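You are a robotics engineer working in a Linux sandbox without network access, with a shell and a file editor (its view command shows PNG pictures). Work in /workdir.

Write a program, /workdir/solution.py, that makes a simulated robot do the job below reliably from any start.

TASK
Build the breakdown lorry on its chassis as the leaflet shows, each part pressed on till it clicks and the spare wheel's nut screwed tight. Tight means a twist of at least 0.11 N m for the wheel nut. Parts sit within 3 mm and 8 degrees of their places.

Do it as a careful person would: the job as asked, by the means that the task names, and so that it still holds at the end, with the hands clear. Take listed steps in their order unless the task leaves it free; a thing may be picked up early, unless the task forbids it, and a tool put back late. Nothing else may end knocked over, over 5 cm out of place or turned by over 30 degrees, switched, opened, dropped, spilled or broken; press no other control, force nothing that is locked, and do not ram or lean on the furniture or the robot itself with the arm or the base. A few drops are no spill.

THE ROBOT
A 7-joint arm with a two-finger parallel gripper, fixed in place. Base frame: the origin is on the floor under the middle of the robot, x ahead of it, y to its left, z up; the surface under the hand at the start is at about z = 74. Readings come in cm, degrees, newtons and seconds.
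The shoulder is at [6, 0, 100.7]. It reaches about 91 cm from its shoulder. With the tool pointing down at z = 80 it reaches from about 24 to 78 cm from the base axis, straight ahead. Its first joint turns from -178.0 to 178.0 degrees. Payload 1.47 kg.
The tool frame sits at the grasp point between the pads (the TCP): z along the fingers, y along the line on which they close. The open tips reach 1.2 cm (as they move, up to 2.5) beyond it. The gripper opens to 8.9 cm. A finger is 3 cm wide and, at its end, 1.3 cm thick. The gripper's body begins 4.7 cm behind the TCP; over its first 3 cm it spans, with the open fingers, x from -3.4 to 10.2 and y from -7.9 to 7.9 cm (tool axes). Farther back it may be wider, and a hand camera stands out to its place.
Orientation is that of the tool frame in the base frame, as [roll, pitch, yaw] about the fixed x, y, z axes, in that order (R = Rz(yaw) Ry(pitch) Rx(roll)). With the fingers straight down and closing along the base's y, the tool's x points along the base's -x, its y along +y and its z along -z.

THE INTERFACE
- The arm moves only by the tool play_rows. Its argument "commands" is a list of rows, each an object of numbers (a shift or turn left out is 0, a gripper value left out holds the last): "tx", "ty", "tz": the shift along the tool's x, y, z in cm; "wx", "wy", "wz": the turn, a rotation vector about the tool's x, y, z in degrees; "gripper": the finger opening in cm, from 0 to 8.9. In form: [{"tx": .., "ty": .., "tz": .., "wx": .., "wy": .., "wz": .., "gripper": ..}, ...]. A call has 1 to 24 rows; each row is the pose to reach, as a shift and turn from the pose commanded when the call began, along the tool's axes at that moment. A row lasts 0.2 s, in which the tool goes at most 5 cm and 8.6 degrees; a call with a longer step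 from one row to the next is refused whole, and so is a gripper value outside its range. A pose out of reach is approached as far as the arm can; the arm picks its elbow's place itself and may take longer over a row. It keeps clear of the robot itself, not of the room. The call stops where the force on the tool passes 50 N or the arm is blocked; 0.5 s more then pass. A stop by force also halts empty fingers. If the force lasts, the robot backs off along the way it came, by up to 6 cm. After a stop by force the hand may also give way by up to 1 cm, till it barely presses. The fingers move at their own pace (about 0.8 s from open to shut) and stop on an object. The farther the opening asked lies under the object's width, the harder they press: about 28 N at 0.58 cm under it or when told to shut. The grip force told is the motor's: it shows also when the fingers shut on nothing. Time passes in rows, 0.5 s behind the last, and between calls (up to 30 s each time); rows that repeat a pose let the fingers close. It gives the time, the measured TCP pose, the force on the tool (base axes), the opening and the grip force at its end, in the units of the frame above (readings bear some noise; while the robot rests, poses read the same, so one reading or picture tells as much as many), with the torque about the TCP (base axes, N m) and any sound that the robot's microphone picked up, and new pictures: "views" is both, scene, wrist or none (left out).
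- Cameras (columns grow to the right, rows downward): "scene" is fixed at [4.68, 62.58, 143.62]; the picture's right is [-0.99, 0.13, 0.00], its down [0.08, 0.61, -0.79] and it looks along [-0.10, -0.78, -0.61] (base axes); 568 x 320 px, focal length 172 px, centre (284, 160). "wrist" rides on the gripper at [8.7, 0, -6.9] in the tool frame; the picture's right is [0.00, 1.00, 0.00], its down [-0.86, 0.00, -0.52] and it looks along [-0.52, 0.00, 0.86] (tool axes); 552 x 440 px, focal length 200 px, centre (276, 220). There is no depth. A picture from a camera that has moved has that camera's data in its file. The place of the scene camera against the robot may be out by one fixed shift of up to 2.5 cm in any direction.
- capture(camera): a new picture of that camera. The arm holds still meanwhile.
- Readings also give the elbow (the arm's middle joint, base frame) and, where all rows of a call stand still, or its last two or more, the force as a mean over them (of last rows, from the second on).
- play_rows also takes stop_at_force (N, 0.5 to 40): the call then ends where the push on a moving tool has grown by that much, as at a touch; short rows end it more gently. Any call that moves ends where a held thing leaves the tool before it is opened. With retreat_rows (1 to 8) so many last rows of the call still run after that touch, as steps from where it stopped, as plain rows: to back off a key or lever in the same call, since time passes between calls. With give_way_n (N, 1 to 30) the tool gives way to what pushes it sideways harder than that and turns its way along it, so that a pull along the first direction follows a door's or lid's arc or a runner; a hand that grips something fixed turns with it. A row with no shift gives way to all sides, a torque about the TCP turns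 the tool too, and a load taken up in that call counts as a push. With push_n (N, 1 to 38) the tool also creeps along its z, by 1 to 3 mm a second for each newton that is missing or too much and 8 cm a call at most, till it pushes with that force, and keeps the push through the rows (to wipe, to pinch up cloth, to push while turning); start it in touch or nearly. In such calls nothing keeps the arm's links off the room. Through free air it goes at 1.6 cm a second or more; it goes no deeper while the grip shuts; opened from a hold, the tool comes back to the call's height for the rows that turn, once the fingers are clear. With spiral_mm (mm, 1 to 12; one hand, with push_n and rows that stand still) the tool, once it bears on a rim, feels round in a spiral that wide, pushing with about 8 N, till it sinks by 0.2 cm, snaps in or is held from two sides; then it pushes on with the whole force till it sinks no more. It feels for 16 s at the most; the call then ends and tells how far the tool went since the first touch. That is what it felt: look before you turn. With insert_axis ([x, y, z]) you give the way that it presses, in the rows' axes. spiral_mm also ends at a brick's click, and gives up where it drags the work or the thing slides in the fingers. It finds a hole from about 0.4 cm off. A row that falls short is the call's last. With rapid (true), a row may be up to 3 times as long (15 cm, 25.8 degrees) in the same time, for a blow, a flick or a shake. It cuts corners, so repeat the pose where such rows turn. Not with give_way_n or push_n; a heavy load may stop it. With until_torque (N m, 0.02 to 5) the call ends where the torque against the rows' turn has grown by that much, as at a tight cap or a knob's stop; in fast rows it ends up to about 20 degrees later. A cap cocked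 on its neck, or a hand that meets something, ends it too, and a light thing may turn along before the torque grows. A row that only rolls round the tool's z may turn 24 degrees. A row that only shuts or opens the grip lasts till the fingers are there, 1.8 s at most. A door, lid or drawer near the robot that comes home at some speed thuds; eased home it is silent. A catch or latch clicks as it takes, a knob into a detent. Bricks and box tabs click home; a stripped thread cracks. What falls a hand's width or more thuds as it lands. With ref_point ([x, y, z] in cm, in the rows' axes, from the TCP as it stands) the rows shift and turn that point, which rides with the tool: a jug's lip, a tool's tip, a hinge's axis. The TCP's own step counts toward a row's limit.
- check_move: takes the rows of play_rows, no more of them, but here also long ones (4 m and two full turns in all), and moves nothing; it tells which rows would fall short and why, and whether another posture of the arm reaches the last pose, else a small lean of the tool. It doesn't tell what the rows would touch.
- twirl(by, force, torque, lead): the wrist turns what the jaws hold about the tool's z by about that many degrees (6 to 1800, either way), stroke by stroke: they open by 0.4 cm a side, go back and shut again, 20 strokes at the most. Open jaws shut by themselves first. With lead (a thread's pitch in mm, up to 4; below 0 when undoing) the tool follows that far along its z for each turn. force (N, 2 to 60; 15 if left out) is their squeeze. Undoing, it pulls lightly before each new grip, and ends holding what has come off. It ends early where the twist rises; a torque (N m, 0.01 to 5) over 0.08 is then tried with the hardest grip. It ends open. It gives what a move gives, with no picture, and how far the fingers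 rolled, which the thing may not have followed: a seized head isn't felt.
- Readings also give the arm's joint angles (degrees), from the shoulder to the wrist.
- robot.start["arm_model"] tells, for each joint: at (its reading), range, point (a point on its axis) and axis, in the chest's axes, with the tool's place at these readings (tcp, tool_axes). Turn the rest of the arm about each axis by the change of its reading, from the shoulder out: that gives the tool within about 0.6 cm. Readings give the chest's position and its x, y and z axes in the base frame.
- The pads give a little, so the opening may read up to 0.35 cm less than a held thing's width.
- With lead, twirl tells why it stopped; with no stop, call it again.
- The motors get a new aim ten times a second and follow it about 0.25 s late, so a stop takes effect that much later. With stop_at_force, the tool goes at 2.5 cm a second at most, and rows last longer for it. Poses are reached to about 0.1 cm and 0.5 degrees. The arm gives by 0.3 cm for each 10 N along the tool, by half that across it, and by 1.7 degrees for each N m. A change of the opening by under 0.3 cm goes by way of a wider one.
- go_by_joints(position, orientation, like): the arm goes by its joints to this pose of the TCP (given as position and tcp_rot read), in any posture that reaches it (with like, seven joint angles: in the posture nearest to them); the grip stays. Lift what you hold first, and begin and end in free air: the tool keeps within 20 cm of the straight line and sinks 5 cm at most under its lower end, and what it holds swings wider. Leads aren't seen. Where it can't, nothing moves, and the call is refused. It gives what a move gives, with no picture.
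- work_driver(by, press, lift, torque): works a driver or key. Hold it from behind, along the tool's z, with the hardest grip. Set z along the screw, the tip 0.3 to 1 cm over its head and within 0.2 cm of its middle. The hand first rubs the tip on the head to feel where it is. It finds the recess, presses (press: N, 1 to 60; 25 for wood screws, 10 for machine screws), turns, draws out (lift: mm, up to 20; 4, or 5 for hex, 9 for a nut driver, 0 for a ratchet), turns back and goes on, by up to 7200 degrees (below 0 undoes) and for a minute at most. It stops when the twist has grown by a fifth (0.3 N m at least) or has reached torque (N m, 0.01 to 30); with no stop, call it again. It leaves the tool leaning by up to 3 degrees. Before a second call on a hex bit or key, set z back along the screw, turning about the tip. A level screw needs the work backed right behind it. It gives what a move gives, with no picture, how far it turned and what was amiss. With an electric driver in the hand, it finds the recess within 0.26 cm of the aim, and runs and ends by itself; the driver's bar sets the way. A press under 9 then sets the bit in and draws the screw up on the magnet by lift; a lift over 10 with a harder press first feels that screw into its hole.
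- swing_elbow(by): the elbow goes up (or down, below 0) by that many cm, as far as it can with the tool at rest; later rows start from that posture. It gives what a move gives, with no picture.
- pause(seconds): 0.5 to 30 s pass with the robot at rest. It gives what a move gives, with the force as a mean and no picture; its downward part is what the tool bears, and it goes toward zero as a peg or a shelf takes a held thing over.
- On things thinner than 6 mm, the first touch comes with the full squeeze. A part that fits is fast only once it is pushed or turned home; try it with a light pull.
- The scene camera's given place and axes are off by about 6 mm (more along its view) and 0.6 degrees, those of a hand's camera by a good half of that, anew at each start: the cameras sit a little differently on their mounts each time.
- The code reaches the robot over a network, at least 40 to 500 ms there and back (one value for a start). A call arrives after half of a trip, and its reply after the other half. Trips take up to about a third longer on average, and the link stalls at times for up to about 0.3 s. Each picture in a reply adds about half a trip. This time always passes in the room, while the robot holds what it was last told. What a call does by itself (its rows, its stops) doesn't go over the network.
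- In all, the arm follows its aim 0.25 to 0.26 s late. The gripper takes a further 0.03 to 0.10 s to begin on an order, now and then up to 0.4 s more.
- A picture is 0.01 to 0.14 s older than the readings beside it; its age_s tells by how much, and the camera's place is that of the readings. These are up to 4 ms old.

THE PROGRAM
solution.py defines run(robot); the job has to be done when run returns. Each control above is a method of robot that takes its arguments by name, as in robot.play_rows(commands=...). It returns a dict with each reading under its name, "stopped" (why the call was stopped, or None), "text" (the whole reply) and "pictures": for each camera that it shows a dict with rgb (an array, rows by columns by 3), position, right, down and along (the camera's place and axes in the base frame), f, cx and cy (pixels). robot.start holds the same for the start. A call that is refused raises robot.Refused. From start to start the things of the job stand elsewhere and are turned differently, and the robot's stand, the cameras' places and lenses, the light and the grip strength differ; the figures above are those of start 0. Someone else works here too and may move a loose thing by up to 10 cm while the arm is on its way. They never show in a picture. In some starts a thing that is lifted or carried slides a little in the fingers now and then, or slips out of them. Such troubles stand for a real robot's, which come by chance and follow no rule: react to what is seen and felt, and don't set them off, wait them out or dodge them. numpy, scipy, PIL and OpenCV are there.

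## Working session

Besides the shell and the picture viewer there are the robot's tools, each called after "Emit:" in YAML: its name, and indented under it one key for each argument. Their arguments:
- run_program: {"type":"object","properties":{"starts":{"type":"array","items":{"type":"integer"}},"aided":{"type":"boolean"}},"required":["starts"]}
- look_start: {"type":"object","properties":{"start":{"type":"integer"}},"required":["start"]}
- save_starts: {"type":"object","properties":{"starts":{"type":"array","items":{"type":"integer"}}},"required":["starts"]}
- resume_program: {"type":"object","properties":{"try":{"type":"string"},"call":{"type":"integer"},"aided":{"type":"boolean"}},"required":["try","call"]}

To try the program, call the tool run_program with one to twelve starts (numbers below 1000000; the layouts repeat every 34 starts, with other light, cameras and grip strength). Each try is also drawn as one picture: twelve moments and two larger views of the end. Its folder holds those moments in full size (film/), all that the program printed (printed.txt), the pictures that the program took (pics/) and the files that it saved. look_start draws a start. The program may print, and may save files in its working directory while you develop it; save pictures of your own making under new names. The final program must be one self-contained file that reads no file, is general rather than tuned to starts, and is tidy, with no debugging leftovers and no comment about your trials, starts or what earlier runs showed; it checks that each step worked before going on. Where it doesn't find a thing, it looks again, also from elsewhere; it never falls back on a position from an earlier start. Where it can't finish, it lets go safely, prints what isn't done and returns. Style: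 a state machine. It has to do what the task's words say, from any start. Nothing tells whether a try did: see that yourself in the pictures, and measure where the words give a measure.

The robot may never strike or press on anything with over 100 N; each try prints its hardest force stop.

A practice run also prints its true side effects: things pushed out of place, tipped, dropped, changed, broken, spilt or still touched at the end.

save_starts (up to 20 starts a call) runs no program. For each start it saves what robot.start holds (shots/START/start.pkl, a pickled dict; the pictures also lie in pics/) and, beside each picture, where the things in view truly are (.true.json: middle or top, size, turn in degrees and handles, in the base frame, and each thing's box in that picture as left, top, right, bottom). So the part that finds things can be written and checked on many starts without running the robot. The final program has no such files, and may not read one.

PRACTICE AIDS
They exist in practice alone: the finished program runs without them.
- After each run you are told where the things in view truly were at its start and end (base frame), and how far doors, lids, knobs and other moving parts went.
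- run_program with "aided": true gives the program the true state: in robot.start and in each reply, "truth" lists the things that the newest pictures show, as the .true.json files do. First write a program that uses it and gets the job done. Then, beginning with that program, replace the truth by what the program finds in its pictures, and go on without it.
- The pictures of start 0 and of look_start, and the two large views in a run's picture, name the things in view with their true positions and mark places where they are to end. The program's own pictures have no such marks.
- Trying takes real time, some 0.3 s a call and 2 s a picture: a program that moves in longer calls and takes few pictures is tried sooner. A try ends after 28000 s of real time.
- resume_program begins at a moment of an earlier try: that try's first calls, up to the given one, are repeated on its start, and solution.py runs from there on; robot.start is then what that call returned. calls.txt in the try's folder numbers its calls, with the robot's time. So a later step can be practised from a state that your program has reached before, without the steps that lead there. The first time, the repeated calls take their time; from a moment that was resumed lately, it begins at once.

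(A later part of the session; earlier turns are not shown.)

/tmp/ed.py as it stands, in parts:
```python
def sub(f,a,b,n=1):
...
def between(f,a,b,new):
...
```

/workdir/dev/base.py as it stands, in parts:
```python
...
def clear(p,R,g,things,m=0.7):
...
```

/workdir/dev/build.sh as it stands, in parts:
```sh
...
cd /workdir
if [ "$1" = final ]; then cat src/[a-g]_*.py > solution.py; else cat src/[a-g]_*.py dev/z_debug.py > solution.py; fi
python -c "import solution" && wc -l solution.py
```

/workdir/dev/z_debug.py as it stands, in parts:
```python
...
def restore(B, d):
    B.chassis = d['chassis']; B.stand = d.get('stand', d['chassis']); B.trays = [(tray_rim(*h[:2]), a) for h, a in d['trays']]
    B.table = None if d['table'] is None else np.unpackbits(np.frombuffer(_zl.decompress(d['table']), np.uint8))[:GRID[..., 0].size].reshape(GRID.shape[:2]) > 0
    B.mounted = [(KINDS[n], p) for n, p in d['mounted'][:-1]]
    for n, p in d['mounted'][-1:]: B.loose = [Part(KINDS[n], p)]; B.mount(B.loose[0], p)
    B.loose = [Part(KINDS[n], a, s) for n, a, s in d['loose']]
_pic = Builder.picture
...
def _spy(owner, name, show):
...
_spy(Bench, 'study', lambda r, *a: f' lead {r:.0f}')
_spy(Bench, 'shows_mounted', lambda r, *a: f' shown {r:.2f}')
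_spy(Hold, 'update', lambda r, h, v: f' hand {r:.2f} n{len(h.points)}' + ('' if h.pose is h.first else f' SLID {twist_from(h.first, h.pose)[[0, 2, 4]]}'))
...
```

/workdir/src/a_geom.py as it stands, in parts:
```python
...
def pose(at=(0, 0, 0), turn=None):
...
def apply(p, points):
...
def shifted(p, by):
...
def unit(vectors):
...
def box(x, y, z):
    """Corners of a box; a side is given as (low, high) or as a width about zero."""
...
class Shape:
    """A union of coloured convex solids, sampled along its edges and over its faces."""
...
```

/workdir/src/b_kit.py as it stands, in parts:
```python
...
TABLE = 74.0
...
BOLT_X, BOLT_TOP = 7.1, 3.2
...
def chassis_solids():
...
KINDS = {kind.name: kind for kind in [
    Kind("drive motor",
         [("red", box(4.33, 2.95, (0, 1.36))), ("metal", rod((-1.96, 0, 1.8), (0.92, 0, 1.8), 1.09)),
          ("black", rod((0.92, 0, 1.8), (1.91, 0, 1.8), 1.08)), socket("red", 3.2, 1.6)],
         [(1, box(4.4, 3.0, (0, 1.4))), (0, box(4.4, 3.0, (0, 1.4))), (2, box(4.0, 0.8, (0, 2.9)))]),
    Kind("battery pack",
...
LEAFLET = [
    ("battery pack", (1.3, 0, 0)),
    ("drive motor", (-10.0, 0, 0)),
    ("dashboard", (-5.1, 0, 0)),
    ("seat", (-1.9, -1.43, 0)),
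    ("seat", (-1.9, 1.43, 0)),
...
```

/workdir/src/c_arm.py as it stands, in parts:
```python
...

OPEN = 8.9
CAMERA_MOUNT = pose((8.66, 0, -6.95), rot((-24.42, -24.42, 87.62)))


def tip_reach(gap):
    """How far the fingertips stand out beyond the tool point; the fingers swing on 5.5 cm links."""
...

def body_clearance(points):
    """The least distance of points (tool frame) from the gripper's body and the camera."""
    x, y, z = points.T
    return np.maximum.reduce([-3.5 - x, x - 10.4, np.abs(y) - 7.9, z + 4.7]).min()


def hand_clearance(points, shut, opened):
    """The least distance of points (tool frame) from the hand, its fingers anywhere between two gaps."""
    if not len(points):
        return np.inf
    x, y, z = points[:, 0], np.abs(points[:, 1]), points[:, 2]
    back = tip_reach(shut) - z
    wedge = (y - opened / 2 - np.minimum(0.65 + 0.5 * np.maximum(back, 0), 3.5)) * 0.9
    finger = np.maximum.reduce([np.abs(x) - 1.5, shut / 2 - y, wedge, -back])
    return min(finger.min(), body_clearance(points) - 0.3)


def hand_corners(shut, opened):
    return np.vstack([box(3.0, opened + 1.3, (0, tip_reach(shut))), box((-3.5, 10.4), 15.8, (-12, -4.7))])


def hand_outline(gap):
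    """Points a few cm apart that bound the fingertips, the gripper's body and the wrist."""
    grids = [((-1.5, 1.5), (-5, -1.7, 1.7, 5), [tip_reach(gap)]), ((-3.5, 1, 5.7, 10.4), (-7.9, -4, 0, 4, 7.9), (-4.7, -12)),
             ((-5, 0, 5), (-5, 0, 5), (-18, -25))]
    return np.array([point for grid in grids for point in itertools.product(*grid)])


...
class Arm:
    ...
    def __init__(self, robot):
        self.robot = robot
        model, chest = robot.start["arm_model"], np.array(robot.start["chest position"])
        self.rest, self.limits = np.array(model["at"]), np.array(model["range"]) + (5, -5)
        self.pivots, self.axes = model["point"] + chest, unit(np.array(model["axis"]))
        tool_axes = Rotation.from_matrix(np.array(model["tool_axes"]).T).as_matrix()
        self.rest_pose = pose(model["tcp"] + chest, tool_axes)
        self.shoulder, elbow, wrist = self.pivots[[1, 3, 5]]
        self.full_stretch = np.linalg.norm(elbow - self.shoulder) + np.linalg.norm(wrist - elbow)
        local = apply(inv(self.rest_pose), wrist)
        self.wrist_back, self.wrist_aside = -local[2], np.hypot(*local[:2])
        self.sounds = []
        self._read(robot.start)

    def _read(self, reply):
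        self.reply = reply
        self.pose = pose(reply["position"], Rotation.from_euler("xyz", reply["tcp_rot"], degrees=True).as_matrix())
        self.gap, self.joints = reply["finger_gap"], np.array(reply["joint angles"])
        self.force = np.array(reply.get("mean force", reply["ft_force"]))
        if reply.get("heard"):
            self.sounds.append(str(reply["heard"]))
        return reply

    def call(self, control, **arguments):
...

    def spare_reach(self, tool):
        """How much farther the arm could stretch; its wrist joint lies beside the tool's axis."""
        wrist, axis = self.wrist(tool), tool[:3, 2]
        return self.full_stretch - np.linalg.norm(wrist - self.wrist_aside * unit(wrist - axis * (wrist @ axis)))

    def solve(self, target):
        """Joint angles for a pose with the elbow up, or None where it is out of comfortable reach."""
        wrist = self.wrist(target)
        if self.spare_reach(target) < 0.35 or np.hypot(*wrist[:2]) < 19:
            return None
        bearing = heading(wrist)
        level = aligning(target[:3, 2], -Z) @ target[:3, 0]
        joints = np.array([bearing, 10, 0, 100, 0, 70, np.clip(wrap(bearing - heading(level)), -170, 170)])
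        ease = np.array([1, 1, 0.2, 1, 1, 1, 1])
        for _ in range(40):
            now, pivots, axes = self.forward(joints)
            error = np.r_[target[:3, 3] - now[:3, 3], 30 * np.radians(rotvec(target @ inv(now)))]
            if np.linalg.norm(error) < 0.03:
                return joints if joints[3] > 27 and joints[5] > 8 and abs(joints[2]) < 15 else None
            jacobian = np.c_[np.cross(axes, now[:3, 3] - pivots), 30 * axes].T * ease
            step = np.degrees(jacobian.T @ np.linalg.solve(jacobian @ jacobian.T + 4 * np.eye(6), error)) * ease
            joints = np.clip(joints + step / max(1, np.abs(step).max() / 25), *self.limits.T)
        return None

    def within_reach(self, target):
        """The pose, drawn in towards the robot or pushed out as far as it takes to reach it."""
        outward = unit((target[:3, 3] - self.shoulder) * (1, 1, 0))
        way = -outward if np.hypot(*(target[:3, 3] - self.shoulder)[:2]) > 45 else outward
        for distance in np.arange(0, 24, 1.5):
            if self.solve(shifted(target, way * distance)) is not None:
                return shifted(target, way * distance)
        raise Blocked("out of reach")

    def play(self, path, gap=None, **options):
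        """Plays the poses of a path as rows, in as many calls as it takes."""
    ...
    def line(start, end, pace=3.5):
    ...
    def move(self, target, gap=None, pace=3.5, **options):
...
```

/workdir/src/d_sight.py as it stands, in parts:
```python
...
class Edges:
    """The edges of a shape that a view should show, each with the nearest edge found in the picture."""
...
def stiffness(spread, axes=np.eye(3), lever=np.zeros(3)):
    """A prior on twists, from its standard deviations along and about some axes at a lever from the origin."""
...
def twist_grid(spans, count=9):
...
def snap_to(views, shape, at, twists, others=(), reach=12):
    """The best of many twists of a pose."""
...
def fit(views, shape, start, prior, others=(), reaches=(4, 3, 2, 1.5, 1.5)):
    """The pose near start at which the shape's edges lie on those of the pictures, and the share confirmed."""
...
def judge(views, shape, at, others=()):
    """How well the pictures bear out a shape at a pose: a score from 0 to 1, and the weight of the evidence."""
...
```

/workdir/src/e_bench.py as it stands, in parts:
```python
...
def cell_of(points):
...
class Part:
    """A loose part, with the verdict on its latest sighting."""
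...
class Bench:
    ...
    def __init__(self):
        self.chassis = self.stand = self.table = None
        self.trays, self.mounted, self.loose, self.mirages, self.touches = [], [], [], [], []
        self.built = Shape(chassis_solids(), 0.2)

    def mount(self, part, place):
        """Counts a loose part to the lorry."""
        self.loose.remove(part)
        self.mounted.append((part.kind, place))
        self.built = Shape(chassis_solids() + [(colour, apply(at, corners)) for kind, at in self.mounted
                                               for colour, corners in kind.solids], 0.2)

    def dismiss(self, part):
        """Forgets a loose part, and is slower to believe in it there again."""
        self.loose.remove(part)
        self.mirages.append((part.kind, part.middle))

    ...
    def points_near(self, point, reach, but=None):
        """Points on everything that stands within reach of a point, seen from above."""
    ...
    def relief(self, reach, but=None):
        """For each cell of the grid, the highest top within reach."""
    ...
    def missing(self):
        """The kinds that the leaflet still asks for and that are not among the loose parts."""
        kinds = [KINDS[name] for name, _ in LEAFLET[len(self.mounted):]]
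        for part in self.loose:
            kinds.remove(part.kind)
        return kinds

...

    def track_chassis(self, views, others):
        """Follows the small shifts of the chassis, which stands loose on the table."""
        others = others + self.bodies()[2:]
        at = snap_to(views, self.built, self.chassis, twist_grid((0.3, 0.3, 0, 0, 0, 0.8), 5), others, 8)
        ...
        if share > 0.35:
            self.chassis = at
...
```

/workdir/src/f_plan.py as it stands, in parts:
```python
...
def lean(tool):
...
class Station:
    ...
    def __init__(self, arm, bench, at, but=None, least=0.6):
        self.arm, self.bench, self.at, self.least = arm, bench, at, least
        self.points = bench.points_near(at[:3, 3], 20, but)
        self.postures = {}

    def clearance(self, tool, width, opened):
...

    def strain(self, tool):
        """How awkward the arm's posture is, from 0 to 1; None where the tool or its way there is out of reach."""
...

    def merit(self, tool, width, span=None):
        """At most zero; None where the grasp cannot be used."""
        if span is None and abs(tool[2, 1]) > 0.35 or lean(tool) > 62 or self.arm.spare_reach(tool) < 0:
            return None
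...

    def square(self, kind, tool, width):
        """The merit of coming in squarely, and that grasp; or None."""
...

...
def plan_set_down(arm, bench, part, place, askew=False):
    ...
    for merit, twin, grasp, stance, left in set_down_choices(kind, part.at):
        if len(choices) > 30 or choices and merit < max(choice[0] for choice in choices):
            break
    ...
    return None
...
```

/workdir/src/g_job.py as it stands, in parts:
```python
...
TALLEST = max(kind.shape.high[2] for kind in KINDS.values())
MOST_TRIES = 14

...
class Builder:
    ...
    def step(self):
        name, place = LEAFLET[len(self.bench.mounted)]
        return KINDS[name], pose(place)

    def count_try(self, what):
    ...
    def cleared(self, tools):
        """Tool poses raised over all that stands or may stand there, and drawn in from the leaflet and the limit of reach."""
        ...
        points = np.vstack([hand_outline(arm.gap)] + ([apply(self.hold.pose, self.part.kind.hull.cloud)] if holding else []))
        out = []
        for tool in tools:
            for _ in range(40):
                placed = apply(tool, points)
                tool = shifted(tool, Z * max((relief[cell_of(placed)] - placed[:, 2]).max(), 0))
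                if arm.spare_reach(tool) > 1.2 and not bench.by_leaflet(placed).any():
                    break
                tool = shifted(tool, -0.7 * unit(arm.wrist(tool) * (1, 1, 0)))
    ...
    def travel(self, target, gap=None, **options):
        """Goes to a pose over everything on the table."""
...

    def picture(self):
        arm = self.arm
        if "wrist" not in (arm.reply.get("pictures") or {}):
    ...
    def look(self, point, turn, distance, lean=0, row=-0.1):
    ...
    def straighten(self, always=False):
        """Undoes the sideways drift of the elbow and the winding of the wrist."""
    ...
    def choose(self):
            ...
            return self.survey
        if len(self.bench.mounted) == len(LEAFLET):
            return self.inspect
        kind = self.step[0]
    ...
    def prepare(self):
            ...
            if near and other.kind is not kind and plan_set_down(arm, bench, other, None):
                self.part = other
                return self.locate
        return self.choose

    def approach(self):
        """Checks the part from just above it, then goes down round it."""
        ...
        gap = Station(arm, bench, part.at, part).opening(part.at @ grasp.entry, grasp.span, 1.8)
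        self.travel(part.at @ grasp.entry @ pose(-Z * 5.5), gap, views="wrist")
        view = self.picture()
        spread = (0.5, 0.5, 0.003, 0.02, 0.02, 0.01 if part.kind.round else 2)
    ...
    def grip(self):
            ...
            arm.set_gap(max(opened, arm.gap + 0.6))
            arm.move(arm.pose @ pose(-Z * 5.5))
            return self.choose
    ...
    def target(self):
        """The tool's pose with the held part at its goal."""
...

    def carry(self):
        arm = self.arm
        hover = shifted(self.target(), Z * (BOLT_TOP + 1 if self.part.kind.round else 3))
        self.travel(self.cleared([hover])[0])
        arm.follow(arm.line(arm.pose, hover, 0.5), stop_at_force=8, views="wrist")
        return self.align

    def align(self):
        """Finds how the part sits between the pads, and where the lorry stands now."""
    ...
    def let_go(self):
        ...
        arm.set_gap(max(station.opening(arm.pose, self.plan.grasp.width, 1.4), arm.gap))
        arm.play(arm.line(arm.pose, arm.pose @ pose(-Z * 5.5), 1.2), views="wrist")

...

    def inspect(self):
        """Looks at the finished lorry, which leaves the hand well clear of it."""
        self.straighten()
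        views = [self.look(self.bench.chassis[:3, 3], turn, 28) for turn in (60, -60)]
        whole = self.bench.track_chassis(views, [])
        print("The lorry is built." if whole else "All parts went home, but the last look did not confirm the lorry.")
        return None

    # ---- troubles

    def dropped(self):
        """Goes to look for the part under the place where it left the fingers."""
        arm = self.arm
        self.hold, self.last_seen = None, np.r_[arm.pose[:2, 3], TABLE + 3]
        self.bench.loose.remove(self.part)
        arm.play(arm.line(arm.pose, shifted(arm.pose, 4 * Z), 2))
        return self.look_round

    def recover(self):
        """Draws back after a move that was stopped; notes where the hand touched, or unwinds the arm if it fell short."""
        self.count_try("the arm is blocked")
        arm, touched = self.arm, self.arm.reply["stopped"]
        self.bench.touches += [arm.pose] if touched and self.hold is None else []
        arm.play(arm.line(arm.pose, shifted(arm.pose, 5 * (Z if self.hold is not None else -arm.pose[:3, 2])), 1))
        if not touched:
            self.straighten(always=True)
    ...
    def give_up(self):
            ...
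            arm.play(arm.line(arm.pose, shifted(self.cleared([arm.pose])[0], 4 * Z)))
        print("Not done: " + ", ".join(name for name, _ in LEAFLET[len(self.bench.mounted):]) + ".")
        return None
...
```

```bash
cd /workdir; . /tmp/env.sh; cp -r src /tmp/src_015; python - <<'E'
import sys; sys.path.insert(0,'/tmp')
from ed import *
A,Bn,P,J='src/c_arm.py','src/e_bench.py','src/f_plan.py','src/g_job.py'
sub(A,'''OPEN = 8.9
''','''OPEN = 8.9
STAND_OFF = pose(-5.5 * Z)
FOREARM_GIRTH = 10.8
''')
between(A,'def body_clearance','def hand_clearance','''def body_clearance(points):
    """The least distance of points (tool frame) from the gripper's body, the camera and the box opposite it."""
    x, y, z = points[:, 0], np.abs(points[:, 1]), points[:, 2]
    body = np.maximum.reduce([-3.5 - x, x - 10.4, y - 7.9, z + 4.7])
    return np.minimum(body, np.maximum.reduce([-6.2 - x, x, y - 3, z + 7.5])).min()


''')
sub(A,'''    return np.vstack([box(3.0, opened + 1.3, (0, tip_reach(shut))), box((-3.5, 10.4), 15.8, (-12, -4.7))])''',
'''    return np.vstack([box(3.0, opened + 1.3, (0, tip_reach(shut))), box((-3.5, 10.4), 15.8, (-12, -4.7)), (-6.2, 0, -7.5)])''')
sub(A,'''             ((-5, 0, 5), (-5, 0, 5), (-18, -25))]''','''             ((-5, 0, 5), (-5, 0, 5), (-18, -25)), ([-6.2], [0], (-7.5, -13))]''')
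sub(A,"self.sounds = []\n","self.sounds, self.popped = [], False\n")
sub(A,'''            self.sounds.append(str(reply["heard"]))
''','''            self.sounds.append(str(reply["heard"]))
            self.popped |= "pop" in self.sounds[-1]
''')
between(A,'    def spare_reach','    def solve','''    def wrist_joint(self, tool):
        """The wrist joint, which lies beside the tool's axis, seen from the shoulder."""
        wrist, axis = self.wrist(tool), tool[:3, 2]
        return wrist - self.wrist_aside * unit(wrist - axis * (wrist @ axis))

    def spare_reach(self, tool):
        return self.full_stretch - np.linalg.norm(self.wrist_joint(tool))

    def forearm(self, tool):
        """The centres of two balls that hold the wrist and the bulge of the forearm."""
        return self.shoulder + np.outer((1, 0.85), self.wrist_joint(tool)) + np.outer((0, 2), Z)

''')
sub(A,"self.arm.spare_reach" if False else "    def within_reach","    def within_reach")

sub(P,'''        self.points = bench.points_near(at[:3, 3], 20, but)
''','''        points = bench.points_near(at[:3, 3], 55, but)
        self.points = points[np.hypot(*(points - at[:3, 3])[:, :2].T) < np.where(points[:, 2] > TABLE + 4, 27, 20)]
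        self.tall = points[points[:, 2] > TABLE + 4][::3]
''')
between(P,'    def strain','    def square','''    def forearm_room(self, tool):
        balls = np.vstack([self.arm.forearm(p) for p in (tool, tool @ STAND_OFF)])
        return np.linalg.norm(self.tall[:, None] - balls, axis=2).min(initial=99) - FOREARM_GIRTH

    def strain(self, tool):
        """How awkward the arm's posture is, from about 0 to 1; None where it cannot come there or has no room."""
        key = (*tool[:3, :2].round(1).ravel(), *(tool[:3, 3] // 1.5))
        if key not in self.postures:
            room = self.forearm_room(tool)
            joints = [self.arm.solve(p) for p in (tool, tool @ STAND_OFF, shifted(tool, 7 * Z))] if room > 0 else [None]
            self.postures[key] = None if any(j is None for j in joints) else (joints[0][6] / 170) ** 4 + max(1 - room / 2, 0)
        return self.postures[key]

    def merit(self, tool, width, span=None):
        """At most zero; None where the grasp cannot be used, or has been tried twice."""
        if span is None and abs(tool[2, 1]) > 0.35 or lean(tool) > 62 or self.arm.spare_reach(tool) < 0:
            return None
        tried = sum(np.linalg.norm((tool - old)[:3, 3]) < 3 and (tool * old)[:3, 2].sum() > 0.96
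                    and abs((tool * old)[:3, 1].sum()) > 0.96 for old in self.bench.tried)
        room = self.clearance(tool, width, (span or width) + self.least) if tried < 2 else 0
        strain = self.strain(tool) if room > 0.14 else None
        return None if strain is None else -2 * max(0.45 - room, 0) - 0.2 * max(1 - room, 0) - 0.6 * strain - 0.4 * tried

''')
sub(P,"if len(choices) > 30 or","if len(choices) > 80 or")

sub(Bn,'''        self.trays, self.mounted, self.loose, self.mirages, self.touches = [], [], [], [], []
        self.built = Shape(chassis_solids(), 0.2)
''','''        self.trays, self.loose, self.mirages, self.tried = [], [], [], []
        self.rebuild([])

    def rebuild(self, mounted):
        """Sets the (kind, place) pairs that the lorry consists of; the leaflet's other steps are left to do."""
        self.mounted = mounted
        self.built = Shape(chassis_solids() + [(colour, apply(at, corners)) for kind, at in mounted
                                               for colour, corners in kind.solids], 0.2)
        self.steps_left = [(KINDS[name], pose(place)) for name, place in LEAFLET
                           if not any(kind.name == name and np.allclose(at[:3, 3], place) for kind, at in mounted)]
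''')
between(Bn,'        self.mounted.append((part.kind, place))','    def dismiss','''        self.tried.clear()
        self.rebuild(self.mounted + [(part.kind, place)])

''')
sub(Bn,'kinds = [KINDS[name] for name, _ in LEAFLET[len(self.mounted):]]','kinds = [kind for kind, _ in self.steps_left]')
between(Bn,'    def track_chassis',None,'''    def still_mounted(self, views):
        """The mounted parts that the pictures show in their places, or cannot show."""
        bodies, kept = [(kind.shape, self.chassis @ place) for kind, place in self.mounted], []
        for body, pair in zip(bodies, self.mounted):
            others = [other for other in bodies if other is not body]
            hidden = sum(Edges(view, *body, 1.5, others).size.sum() for view in views) < 50 * len(views)
            kept += [pair] if hidden or judge(views, *body, others)[0] > 0.42 else []
        return kept

    def track_chassis(self, views, others):
        """Follows the small shifts of the chassis, which stands loose on the table. Returns whether it is seen."""
        others, prior, fits = others + self.bodies()[2:], stiffness((0.3, 0.3, 0.001, 0.001, 0.001, 0.5)), []
        for twists, reach in ((twist_grid((0.3, 0.3, 0, 0, 0, 0.8), 5), 8), (twist_grid((1.2, 1.2, 0, 0, 0, 3), 13), 20)):
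            at = snap_to(views, self.built, self.chassis, twists, others, reach)
            fits.append(fit(views, self.built, at, prior, others, (3, 2, 1.5, 1.5)))
            if fits[-1][1] > 0.5:
                break
        at, share = max(fits, key=lambda pair: pair[1])
        if share > 0.38:
            self.chassis = at
        return share > 0.38
''')

sub(J,'MOST_TRIES = 14','MOST_TRIES = 20')
sub(J,'''        name, place = LEAFLET[len(self.bench.mounted)]
        return KINDS[name], pose(place)
''','''        return self.bench.steps_left[0]
''')
sub(J,'''                placed = apply(tool, points)
                tool = shifted(tool, Z * max((relief[cell_of(placed)] - placed[:, 2]).max(), 0))
''','''                placed = apply(tool, points)
                lowest = np.vstack([placed] + [ball + underside for ball in arm.forearm(tool)])
                tool = shifted(tool, Z * max((relief[cell_of(lowest)] - lowest[:, 2]).max(), 0))
''')
sub(J,'''        out = []
        for tool in tools:
''','''        underside, out = FOREARM_GIRTH * unit(np.array(list(itertools.product((-0.6, 0, 0.6), (-0.6, 0, 0.6), [-1])))), []
        for tool in tools:
''')
sub(J,'''    def picture(self):
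''','''    def descend(self, target, gap=None):
        """Goes over a pose, feels its way down to it and takes a picture."""
        self.travel(self.cleared([target])[0], gap)
        self.arm.move(target, pace=0.5, stop_at_force=7, views="wrist")

    def picture(self):
''')
sub(J,'''        if len(self.bench.mounted) == len(LEAFLET):
''','''        if self.arm.popped or not self.bench.steps_left:
''')
sub(J,'''        self.travel(part.at @ grasp.entry @ pose(-Z * 5.5), gap, views="wrist")
''','''        bench.tried.append(part.at @ grasp.entry)
        self.descend(part.at @ grasp.entry @ STAND_OFF, gap)
''')
sub(J,"arm.move(arm.pose @ pose(-Z * 5.5))","arm.move(arm.pose @ STAND_OFF)")
between(J,'    def carry','    def align','''    def carry(self):
        self.descend(shifted(self.target(), Z * (BOLT_TOP + 1 if self.part.kind.round else 3)))
        return self.align

''')
sub(J,'''arm.play(arm.line(arm.pose, arm.pose @ pose(-Z * 5.5), 1.2), views="wrist")''','''arm.play(arm.line(arm.pose, arm.pose @ STAND_OFF, 0.5), stop_at_force=5, views="wrist")''')
between(J,'    def inspect','    # ---- troubles','''    def inspect(self):
        """Looks at the lorry when it is finished or something has popped; a part that is astray is mounted again."""
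        bench, views = self.bench, []
        self.count_try("the lorry could not be checked")
        self.straighten()
        for turns in ((60, -60), (-130, 0, 130)):
            views += [self.look(bench.chassis[:3, 3], turn, 28) for turn in turns]
            self.lorry_lost = not bench.track_chassis(views, [])
            if self.lorry_lost:
                return self.survey
            kept = bench.still_mounted(views)
            if len(kept) == len(bench.mounted):
                break
        self.arm.popped = False
        if len(kept) < len(bench.mounted):
            bench.rebuild(kept)
            self.last_seen = apply(bench.chassis, self.step[1][:3, 3])
            return self.look_round
        if bench.steps_left:
            return self.choose
        print("The lorry is built.")
        return None

''')
sub(J,'''        self.bench.touches += [arm.pose] if touched and self.hold is None else []
''','')
sub(J,'''"""Draws back after a move that was stopped; notes where the hand touched, or unwinds the arm if it fell short."""''','''"""Draws back after a move that was stopped, and unwinds the arm if it fell short."""''')
sub(J,'''        arm.play(arm.line(arm.pose, shifted(arm.pose, 5 * (Z if self.hold is not None else -arm.pose[:3, 2])), 1))
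''','''        way = Z if self.hold is not None else unit(Z - arm.pose[:3, 2])
        arm.play(arm.line(arm.pose, shifted(arm.pose, 5 * way), 0.5), stop_at_force=10)
''')
sub(J,'''        print("Not done: " + ", ".join(name for name, _ in LEAFLET[len(self.bench.mounted):]) + ".")''','''        print("Not done: " + (", ".join(kind.name for kind, _ in self.bench.steps_left) or "the last check") + ".")''')
sub(J,'''                self.part = other
                return self.locate
        return self.choose
''','''                self.part = other
                return self.locate
        bench.tried.clear()
        return self.choose
''')
sub('dev/z_debug.py','''    B.mounted = [(KINDS[n], p) for n, p in d['mounted'][:-1]]
    for n, p in d['mounted'][-1:]: B.loose = [Part(KINDS[n], p)]; B.mount(B.loose[0], p)
''','''    B.rebuild([(KINDS[n], p) for n, p in d['mounted']])
''')
sub('dev/z_debug.py',"_spy(Bench, 'shows_mounted'","_spy(Bench, 'still_mounted', lambda r, B, v: f' kept {len(r)}/{len(B.mounted)}')\n_spy(Bench, 'shows_mounted'")
E
sh dev/build.sh; cd dev; (python t_plan.py 0 2 4 6 8 10 12 14 16 18 20 22 24 26 28 30 32 > /tmp/a.txt 2>&1 & python t_plan.py 1 3 5 7 9 11 13 15 17 19 21 23 25 27 29 31 33 > /tmp/b.txt 2>&1; wait); cat /tmp/a.txt /tmp/b.txt | sort -n | cut -c1-300
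```

```text
2144 solution.py
Still running in the background as job /tmp/bash_jobs.1000/28640593b964 (pid 1435).
```

```bash
cd /workdir; cat /tmp/bash_jobs.1000/28640593b964/stdout | tail -50; echo ---; cat /tmp/bash_jobs.1000/28640593b964/stderr | tail; echo ---; wc /tmp/a.txt /tmp/b.txt; cat dev/t_plan.py
```

```text
2144 solution.py
0 58s dashboard q=0.8 lean 10; [crane post r=81 skew 0 lean 30->30 tilt 0 12s]
chassis guess off [66.7  2.5 80.6] [67.0, 3.0, 78.9]
1 44s crane jib q=-0.4 lean 10
2 53s [bonnet r=80 skew 0 lean 30->30 tilt 0 11s]; crane jib q=0.6 lean 10
3 40s bonnet q=1.4 lean 10; crane jib q=-0.9 lean 20
4 39s bonnet q=1.4 lean 10
5 38s 
6 36s 
7 38s crane post q=1.5 lean 10
8 26s bumper q=0.1 lean 10
9 52s drive motor q=0.7 lean 10; [bonnet r=78 skew 0 lean 20->20 tilt 0 9s]; [wheel nut r=77 skew 0 lean 20->20 tilt 0 6s]; [light bar r=85 skew 15 lean 40->40 tilt 0 6s]; crane jib q=0.7 lean 10
10 26s [crane jib r=76 skew 0 lean 60->60 tilt 0 2s]
11 28s 
12 33s bonnet q=1.4 lean 10; [light bar r=42 skew 0 lean 10->60 tilt 20 6s]; [crane jib r=73 skew 0 lean 40->40 tilt 0 1s]
13 28s bonnet q=0.5 lean 20; crane post q=1.0 lean 20
14 57s [seat r=36 skew 0 lean 0->0 tilt 0 12s]; seat q=-0.2 lean 20; [wheel nut r=72 skew 0 lean 10->10 tilt 0 5s]; crane jib q=0.0 lean 10
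15 25s 
16 28s cab q=1.5 lean 10; [bonnet r=86 skew 18 lean 41->40 tilt 0 5s]
17 24s crane jib q=-0.9 lean 20
18 28s [spare wheel r=74 skew 0 lean 10->10 tilt 0 5s]; light bar q=-0.4 lean 20
19 34s [dashboard r=55 skew 0 lean 4->60 tilt 10 4s]; [seat r=82 skew 0 lean 40->40 tilt 0 3s]; bonnet q=0.5 lean 20; [wheel nut r=43 skew 0 lean 10->10 tilt 0 3s]
20 31s bonnet q=1.4 lean 10; [wheel nut r=61 skew 0 lean 10->10 tilt 0 7s]; [crane jib r=79 skew 0 lean 40->40 tilt 0 1s]
21 25s 
22 25s 
23 41s [seat r=46 skew 0 lean 0->0 tilt 0 4s]; bumper q=-0.5 lean 10; [bonnet r=77 skew 0 lean 20->20 tilt 0 1s]; crane jib q=0.6 lean 10
24 28s seat q=1.1 lean 10; light bar q=-0.1 lean 0; [crane jib r=75 skew 0 lean 40->40 tilt 0 1s]
25 29s seat q=0.6 lean 10; [wheel nut r=76 skew 0 lean 20->20 tilt 0 3s]
26 24s 
27 27s bonnet q=1.4 lean 10
28 27s seat q=0.9 lean 10; bumper q=-0.3 lean 10; light bar q=-0.4 lean 20; [crane post r=85 skew 0 lean 40->40 tilt 0 1s]
29 29s drive motor q=0.7 lean 10; seat q=0.2 lean 10; light bar q=-0.3 lean 10; crane jib q=-0.3 lean 20
30 27s [wheel nut r=81 skew 0 lean 30->30 tilt 0 2s]; crane jib q=0.7 lean 10
31 22s 
32 25s bonnet q=0.5 lean 20; [wheel nut r=76 skew 0 lean 10->10 tilt 0 2s]
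33 35s [bumper r=41 skew 38 lean 20->20 tilt 0 11s]; light bar q=-0.9 lean 10
---
---
  17  255 1194 /tmp/a.txt
  18  225 1075 /tmp/b.txt
  35  480 2269 total
from lib import *
import json
class R: pass
def layout(s):
    st=pickle.load(open(f'/workdir/shots/{s}/start.pkl','rb')); T={}
    for f in glob.glob(f'/workdir/shots/{s}/pics/*.true.json'):
        d=json.load(open(f)); d=d if isinstance(d,list) else d.get('things',d)
        for t in d: T[(t['name'],tuple(t['centre']))]=t
    T=list(T.values()); r=R(); r.start=st; arm=Arm(r); B=Bench()
    stacks=sorted([t['centre'] for t in T if t['name']=='exhaust stack'],key=lambda c:-c[1])
    yaw=-45 if s==9 else -90; R_=rot(Z*yaw); c=np.array([*stacks[0][:2],80.6])-R_@(22.5,-14,0)
    ch=[t for t in T if t['name']=='lorry chassis']
    if ch and np.linalg.norm(c[:2]-ch[0]['centre'][:2])>.3: print('chassis guess off',c,ch[0]['centre'])
    B.stand=B.chassis=truepose(ch[0]) if ch else pose(c,R_)
    B.trays=[(tray_rim(13,12.5),B.chassis@pose((x,-5,-6.6))) for x in(-31,31)]
    for t in T:
        n=TN.get(t['name'],t['name'])
        if n in KINDS:
            at=truepose(t)
            if t['tilt']:
                k=KINDS[n]; rest=k.rests[1 if n=='light bar' else 2]; at=spin(Z,t['yaw']+(180 if n=='dashboard' else 0)-heading(rest[:,1])+90)@rest; at=shifted(at,np.r_[t['centre'][:2]-apply(at,k.shape.middle)[:2],74])
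            B.loose.append(Part(KINDS[n],at))
    B.table=(np.abs(apply(inv(B.chassis),GRID)[...,:2]-(0,5))<(56,35)).all(2)
    return arm,B
if __name__=='__main__':
  for s in map(int,sys.argv[1:]):
    arm,B=layout(s); out=[]; t0=time.time()
    for n,pl in LEAFLET:
        c=[p for p in B.loose if p.kind.name==n]
        if not c: B.loose.append(Part(KINDS[n],pose(pl))); B.mount(B.loose[-1],pose(pl)); continue
        part=c[0]; P=plan_mounting(arm,B,part,pose(pl),part)
        for _ in range(3):
            if P is not None: break
            t1=time.time(); Q=plan_set_down(arm,B,part,pose(pl)) or plan_set_down(arm,B,part,pose(pl),True)
            out.append(f'[{n} r={np.hypot(*(part.at[:2,3]-(6,0))):.0f} '+('STUCK]' if Q is None else f'skew {apart(Q.grasp.tool,Q.grasp.entry)[1]:.0f} lean {lean(part.at@Q.grasp.entry):.0f}->{lean(Q.goal@Q.grasp.tool):.0f} tilt {between(Q.goal[:3,2],Z):.0f} {time.time()-t1:.0f}s]'))
            if Q is None: break
            part.at=Q.rest
            P=plan_mounting(arm,B,part,pose(pl),part)
        if P is None: pass
        else:
            g=P.grasp; tl=B.chassis@P.goal@g.tool; loc=P.goal@g.tool; tip=apply(loc,Z*tip_reach(g.width))-pl
            if len(sys.argv)==2: print(n.ljust(14),'w %.1f q %.2f lean %.0f toolx %4.0f'%(g.width,g.quality,lean(tl),heading(loc[:,0])),'tip',tip,'room %.2f %.2f'%(Station(arm,B,part.at,part).clearance(part.at@g.tool,g.width,g.width+.6),Station(arm,B,B.chassis@P.goal,part).clearance(tl,g.width,g.width+.6)))
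            elif g.quality<0 or lean(tl)>1: out.append(f'{n} q={g.quality:.1f} lean {lean(tl):.0f}')
        B.mount(part,pose(pl))
    print(s,'%.0fs'%(time.time()-t0),'; '.join(out))
```

```bash
cd /workdir; head -c 9000 /tmp/a.txt; echo; echo ......; grep -n -i stuck /tmp/a.txt /tmp/b.txt
```

```text
0 58s dashboard q=0.8 lean 10; [crane post r=81 skew 0 lean 30->30 tilt 0 12s]
2 53s [bonnet r=80 skew 0 lean 30->30 tilt 0 11s]; crane jib q=0.6 lean 10
4 39s bonnet q=1.4 lean 10
6 36s 
8 26s bumper q=0.1 lean 10
10 26s [crane jib r=76 skew 0 lean 60->60 tilt 0 2s]
12 33s bonnet q=1.4 lean 10; [light bar r=42 skew 0 lean 10->60 tilt 20 6s]; [crane jib r=73 skew 0 lean 40->40 tilt 0 1s]
14 57s [seat r=36 skew 0 lean 0->0 tilt 0 12s]; seat q=-0.2 lean 20; [wheel nut r=72 skew 0 lean 10->10 tilt 0 5s]; crane jib q=0.0 lean 10
16 28s cab q=1.5 lean 10; [bonnet r=86 skew 18 lean 41->40 tilt 0 5s]
18 28s [spare wheel r=74 skew 0 lean 10->10 tilt 0 5s]; light bar q=-0.4 lean 20
20 31s bonnet q=1.4 lean 10; [wheel nut r=61 skew 0 lean 10->10 tilt 0 7s]; [crane jib r=79 skew 0 lean 40->40 tilt 0 1s]
22 25s 
24 28s seat q=1.1 lean 10; light bar q=-0.1 lean 0; [crane jib r=75 skew 0 lean 40->40 tilt 0 1s]
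26 24s 
28 27s seat q=0.9 lean 10; bumper q=-0.3 lean 10; light bar q=-0.4 lean 20; [crane post r=85 skew 0 lean 40->40 tilt 0 1s]
30 27s [wheel nut r=81 skew 0 lean 30->30 tilt 0 2s]; crane jib q=0.7 lean 10
32 25s bonnet q=0.5 lean 20; [wheel nut r=76 skew 0 lean 10->10 tilt 0 2s]

......
```

```bash
cd /workdir; sh dev/build.sh; cat dev/build.sh; cat dev/z_debug.py; cat dev/summ.py; free -m; df -h /workdir | tail -1
```

```text
2144 solution.py
#!/bin/sh
cd /workdir
if [ "$1" = final ]; then cat src/[a-g]_*.py > solution.py; else cat src/[a-g]_*.py dev/z_debug.py > solution.py; fi
python -c "import solution" && wc -l solution.py


# ===================== dev only
import pickle as _pk, time as _tm, traceback as _tb, base64 as _b64, zlib as _zl
np.set_printoptions(precision=2, suppress=True, linewidth=200)
_LOG, _OUT, _B, _SNAP = [], [], [], []
_RESUME = None
_TN = {'lorry seat': 'seat', 'lorry cab': 'cab', 'front bumper': 'bumper', 'lorry bonnet': 'bonnet'}
_OX = {'dashboard': -.36, 'bumper': .15, 'bonnet': .07, 'crane jib': -1.3}
def note(*a):
    _OUT.append(' '.join(str(x) for x in a))
    with open('trace.txt', 'a') as f: f.write(_OUT[-1] + '\n')
def _true(b, kind, near):
    T = [t for t in b.arm.reply.get('truth', []) if _TN.get(t['name'], t['name']) == kind.name]
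    if not T: return ''
    t = min(T, key=lambda t: np.linalg.norm(np.array(t['centre']) - apply(near, kind.shape.middle))); R = rot(Z * t['yaw'])
    at = pose(np.array([*t['centre'][:2], t['foot_top_z'][0]]) + R @ (X * _OX.get(kind.name, 0)), R)
    d = min(((wrap(heading(near[:, 0]) - heading((at @ w)[:, 0]))) for w in kind.twins), key=abs)
    if t['tilt'] > 45: return f"mid-true {apply(near, kind.shape.middle) - t['centre']} tilt {t['tilt']}"
    return f"est-true {near[:3, 3] - at[:3, 3]} {0 if kind.round else d:.1f} tilt {t['tilt']}"
_call = Arm.call
def _logged(self, control, **a):
    t0 = _tm.time(); before = self.reply
    try: return _call(self, control, **a)
    finally:
        r = self.reply; b = _B[0]; b.calls += r is not before; b.wait += _tm.time() - t0
        if r is not before and (r.get('stopped') or r.get('heard') or 'left the tool' in r['text'] or 'spiral_mm' in a):
            note('     !', b.calls, b.state, str(r.get('stopped'))[:48], r.get('heard'), r['ft_force'], r['position'], 'LEFT' * ('left the tool' in r['text']))
Arm.call = _logged
def _state(b):
    B = b.bench
    return dict(state=b.state, call=b.calls, mount=b.camera.mount, held=b.hold and b.hold.pose, hold=b.hold and dict(b.hold.__dict__), part=b.part and (b.part.kind.name, b.part.at), index=B.loose.index(b.part) if b.part in B.loose else None,
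                plan=b.plan and (b.plan.grasp.tool, b.plan.grasp.width, b.plan.goal, b.plan.rest), entry=b.plan and (b.plan.grasp.entry, b.plan.grasp.span), tries=b.tries, last_seen=b.last_seen, stand=B.stand, chassis=B.chassis, loose=[(p.kind.name, p.at, p.score) for p in B.loose],
                mounted=[(k.name, p) for k, p in B.mounted], trays=[(r.high, a) for r, a in B.trays], table=None if B.table is None else _zl.compress(np.packbits(B.table).tobytes()))
def restore(B, d):
    B.chassis = d['chassis']; B.stand = d.get('stand', d['chassis']); B.trays = [(tray_rim(*h[:2]), a) for h, a in d['trays']]
    B.table = None if d['table'] is None else np.unpackbits(np.frombuffer(_zl.decompress(d['table']), np.uint8))[:GRID[..., 0].size].reshape(GRID.shape[:2]) > 0
    B.rebuild([(KINDS[n], p) for n, p in d['mounted']])
    B.loose = [Part(KINDS[n], a, s) for n, a, s in d['loose']]
_pic = Builder.picture
def _picture(self):
    v = _pic(self)
    _LOG.append(dict(_state(self), jpg=cv2.imencode('.png', v.rgb)[1], f=v.f, tool=v.tool, gap=v.gap, truth=self.arm.reply.get('truth')))
    return v
Builder.picture = _picture
def _wrap(name):
    f = getattr(Builder, name)
    def g(b):
        b.state = name; _SNAP.append(_state(b)); p = b.part; ch = b.bench.chassis; before = {id(q): q for q in b.bench.loose}
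        try: nxt = f(b)
        except Exception as e:
            note(f'[{b.calls} {b.arm.reply["t"]:.0f}s] {name} RAISED {e!r} {b.arm.joints} {b.arm.pose[:3, 3]} spare {b.arm.spare_reach(b.arm.pose):.1f}'); raise
        x = ''
        if name == 'survey' and b.bench.chassis is not None: x = f"{b.bench.chassis[:3, 3]} {heading(b.bench.chassis[:, 0]):.1f} mount {twist_from(CAMERA_MOUNT, b.camera.mount)} missing {[k.name for k in b.bench.missing()]}"
        if name == 'choose' and b.part: x = f'==== {b.part.kind.name} try {b.tries}'
        if name in ('locate', 'search', 'look_round'):
            now = {id(q): q for q in b.bench.loose}
            x = ' '.join([f'-{q.kind.name}' for i, q in before.items() if i not in now] + [f'+{q.kind.name}{q.middle}up{q.at[2, 2]:.1f}s{q.score:.2f}' for i, q in now.items() if i not in before])
        if name == 'locate' and p in b.bench.loose: x += f" views {len(b.views)} score {p.score:.2f} up {p.at[2, 2]:.2f} {_true(b, p.kind, p.at)}"
        if name in ('prepare', 'bring_near') and b.plan: g_ = b.plan.grasp; x = f"final {b.plan.final} w {g_.width:.1f} q {g_.quality:.2f} skew {apart(g_.tool, g_.entry)[1]:.0f} lean {lean(p.at @ g_.entry):.0f} tip {apply(g_.tool, Z * tip_reach(g_.width))}"
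        if name == 'grip': x = f"gap {b.arm.gap} force {b.arm.reply['finger_force']}"
        if name == 'align' and b.hold is not None: x = f"chassis {twist_from(ch, b.bench.chassis)[[0, 1, 5]]} {_true(b, p.kind, b.arm.pose @ b.hold.pose)}"
        if name in ('press', 'screw', 'feel') and b.hold is not None: x = f"off {b.arm.pose[:3, 3] - b.target()[:3, 3]} F {b.arm.force}"
        if name == 'release': x = _true(b, p.kind, b.bench.chassis @ b.plan.goal)
        x += ''.join(_X); _X.clear()
        if x or nxt is None or name not in ('carry', 'approach', 'begin') or name == 'approach' and nxt != b.grip: note(f'[{b.calls} {b.arm.reply["t"]:.0f}s] {name}>{nxt and nxt.__name__} {x}')
        return nxt
    g.__name__ = name; setattr(Builder, name, g)
for _n in 'begin survey choose search locate bring_near prepare approach grip carry align set_down press feel back_off put_back screw unscrew look_round release dropped recover give_up inspect'.split():
    if hasattr(Builder, _n): _wrap(_n)
_X = []
def _spy(owner, name, show):
    f = owner[name] if isinstance(owner, dict) else getattr(owner, name)
    def g(*a, **k):
        r = f(*a, **k); _X.append(show(r, *a)); return r
    owner.__setitem__(name, g) if isinstance(owner, dict) else setattr(owner, name, g)
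_spy(Bench, 'study', lambda r, *a: f' lead {r:.0f}')
_spy(Bench, 'still_mounted', lambda r, B, v: f' kept {len(r)}/{len(B.mounted)}')
_spy(Bench, 'shows_mounted', lambda r, *a: f' shown {r:.2f}')
_spy(Hold, 'update', lambda r, h, v: f' hand {r:.2f} n{len(h.points)}' + ('' if h.pose is h.first else f' SLID {twist_from(h.first, h.pose)[[0, 2, 4]]}'))
_spy(globals(), 'calibrate', lambda r, *a: f' cal {r[1]:.2f}')
_spy(globals(), 'fit', lambda r, v, sh, *a: f' track {r[1]:.2f}' if sh is _B[0].bench.built and _B[0].state != 'survey' else '')
_spy(globals(), 'judge', lambda r, *a: f' above {r[0]:.2f}' if _B[0].state == 'approach' else '')
_spy(Arm, 'call', lambda r, s, c: f" twirl {r['fingers rolled']} {r['stopped']}" if c == 'twirl' else '')
_init = Builder.__init__
def _i(self, robot):
    self.calls = self.wait = 0; self.state = ''; _B[:] = [self]
    d = _RESUME and _pk.loads(_b64.b64decode(_RESUME))
    if d: robot.start.update(d['model']) if 'arm_model' not in robot.start else None
    _init(self, robot); self.model = {k: robot.start[k] for k in ('arm_model', 'chest position')}
    if d:
        restore(self.bench, d); self.camera.mount, self.tries, self.calls = d['mount'], d['tries'], d['call']
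        if d.get('hold'): self.hold = Hold.__new__(Hold); self.hold.__dict__ = d['hold']
        self.part = None if d['index'] is None else self.bench.loose[d['index']]
        self.plan = d['plan'] and Plan(Grasp(d['plan'][0], d['plan'][1], 0, *(d.get('entry') or ())), *d['plan'][2:])
        self.begin = getattr(self, d['state']); self.last_seen = d.get('last_seen'); self.lorry_lost = False
Builder.__init__ = _i
_run = run
def run(robot):
    t0 = _tm.time()
    try: _run(robot)
    except Exception: note(_tb.format_exc()); print(_tb.format_exc()[-400:])
    b = _B[0]
    _pk.dump(_LOG, open('views.pkl', 'wb')); _pk.dump((_SNAP, b.model), open('snaps.pkl', 'wb'))
    print(f'mounted {len(b.bench.mounted)} pics {len(_LOG)} real {_tm.time() - t0:.0f}s waiting {b.wait:.0f}s')
# summ.py batch: statistics and the unusual lines of the traces
import sys,glob,re,collections,numpy as np
np.set_printoptions(precision=2,suppress=True,linewidth=200)
S=collections.defaultdict(list)
for f in sorted(glob.glob(f'/workdir/runs/{sys.argv[1]}_start*/trace.txt')):
    run=f.split('start')[1].split('/')[0]; kind=''; odd=[]
    for l in open(f):
        m=re.search(r'==== (.*) try (\d+)',l)
        if m: kind=m[1]
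        for key in('score','above','hand','track','shown','cal'):
            for x in re.findall(rf' {key} (-?[\d.]+)',l): S[key].append((float(x),run,kind))
        x=re.findall(r' lead (-?[\d.]+|inf)',l)
        if x: S['lead'].append((float(x[-1]),run,kind))
        if re.search(r'RAISED|SLID|>(feel|bring_near|back_off|put_back|search|look_round|set_down|unscrew|survey|give_up)|(locate|approach|grip|prepare)>choose|LEFT|thud|crack|Traceback| [-+][a-z]',l) and 'begin' not in l:
            odd.append(f'  {kind}: '+re.sub(r'\s+',' ',l)[:170])
    if len(sys.argv)>2 and (run in sys.argv[2:] or 'all' in sys.argv): print(run); print('\n'.join(odd[:25]))
for k,v in S.items():
    v.sort(); print(k,len(v),np.percentile([x[0] for x in v],[10,50]),[f'{a:g} {r} {n}' for a,r,n in v[:5]])
               total        used        free      shared  buff/cache   available
Mem:            3987         381        3404          13         422        3605
Swap:              0           0           0
/dev/vda        252G  2.7G   79G   4% /
```

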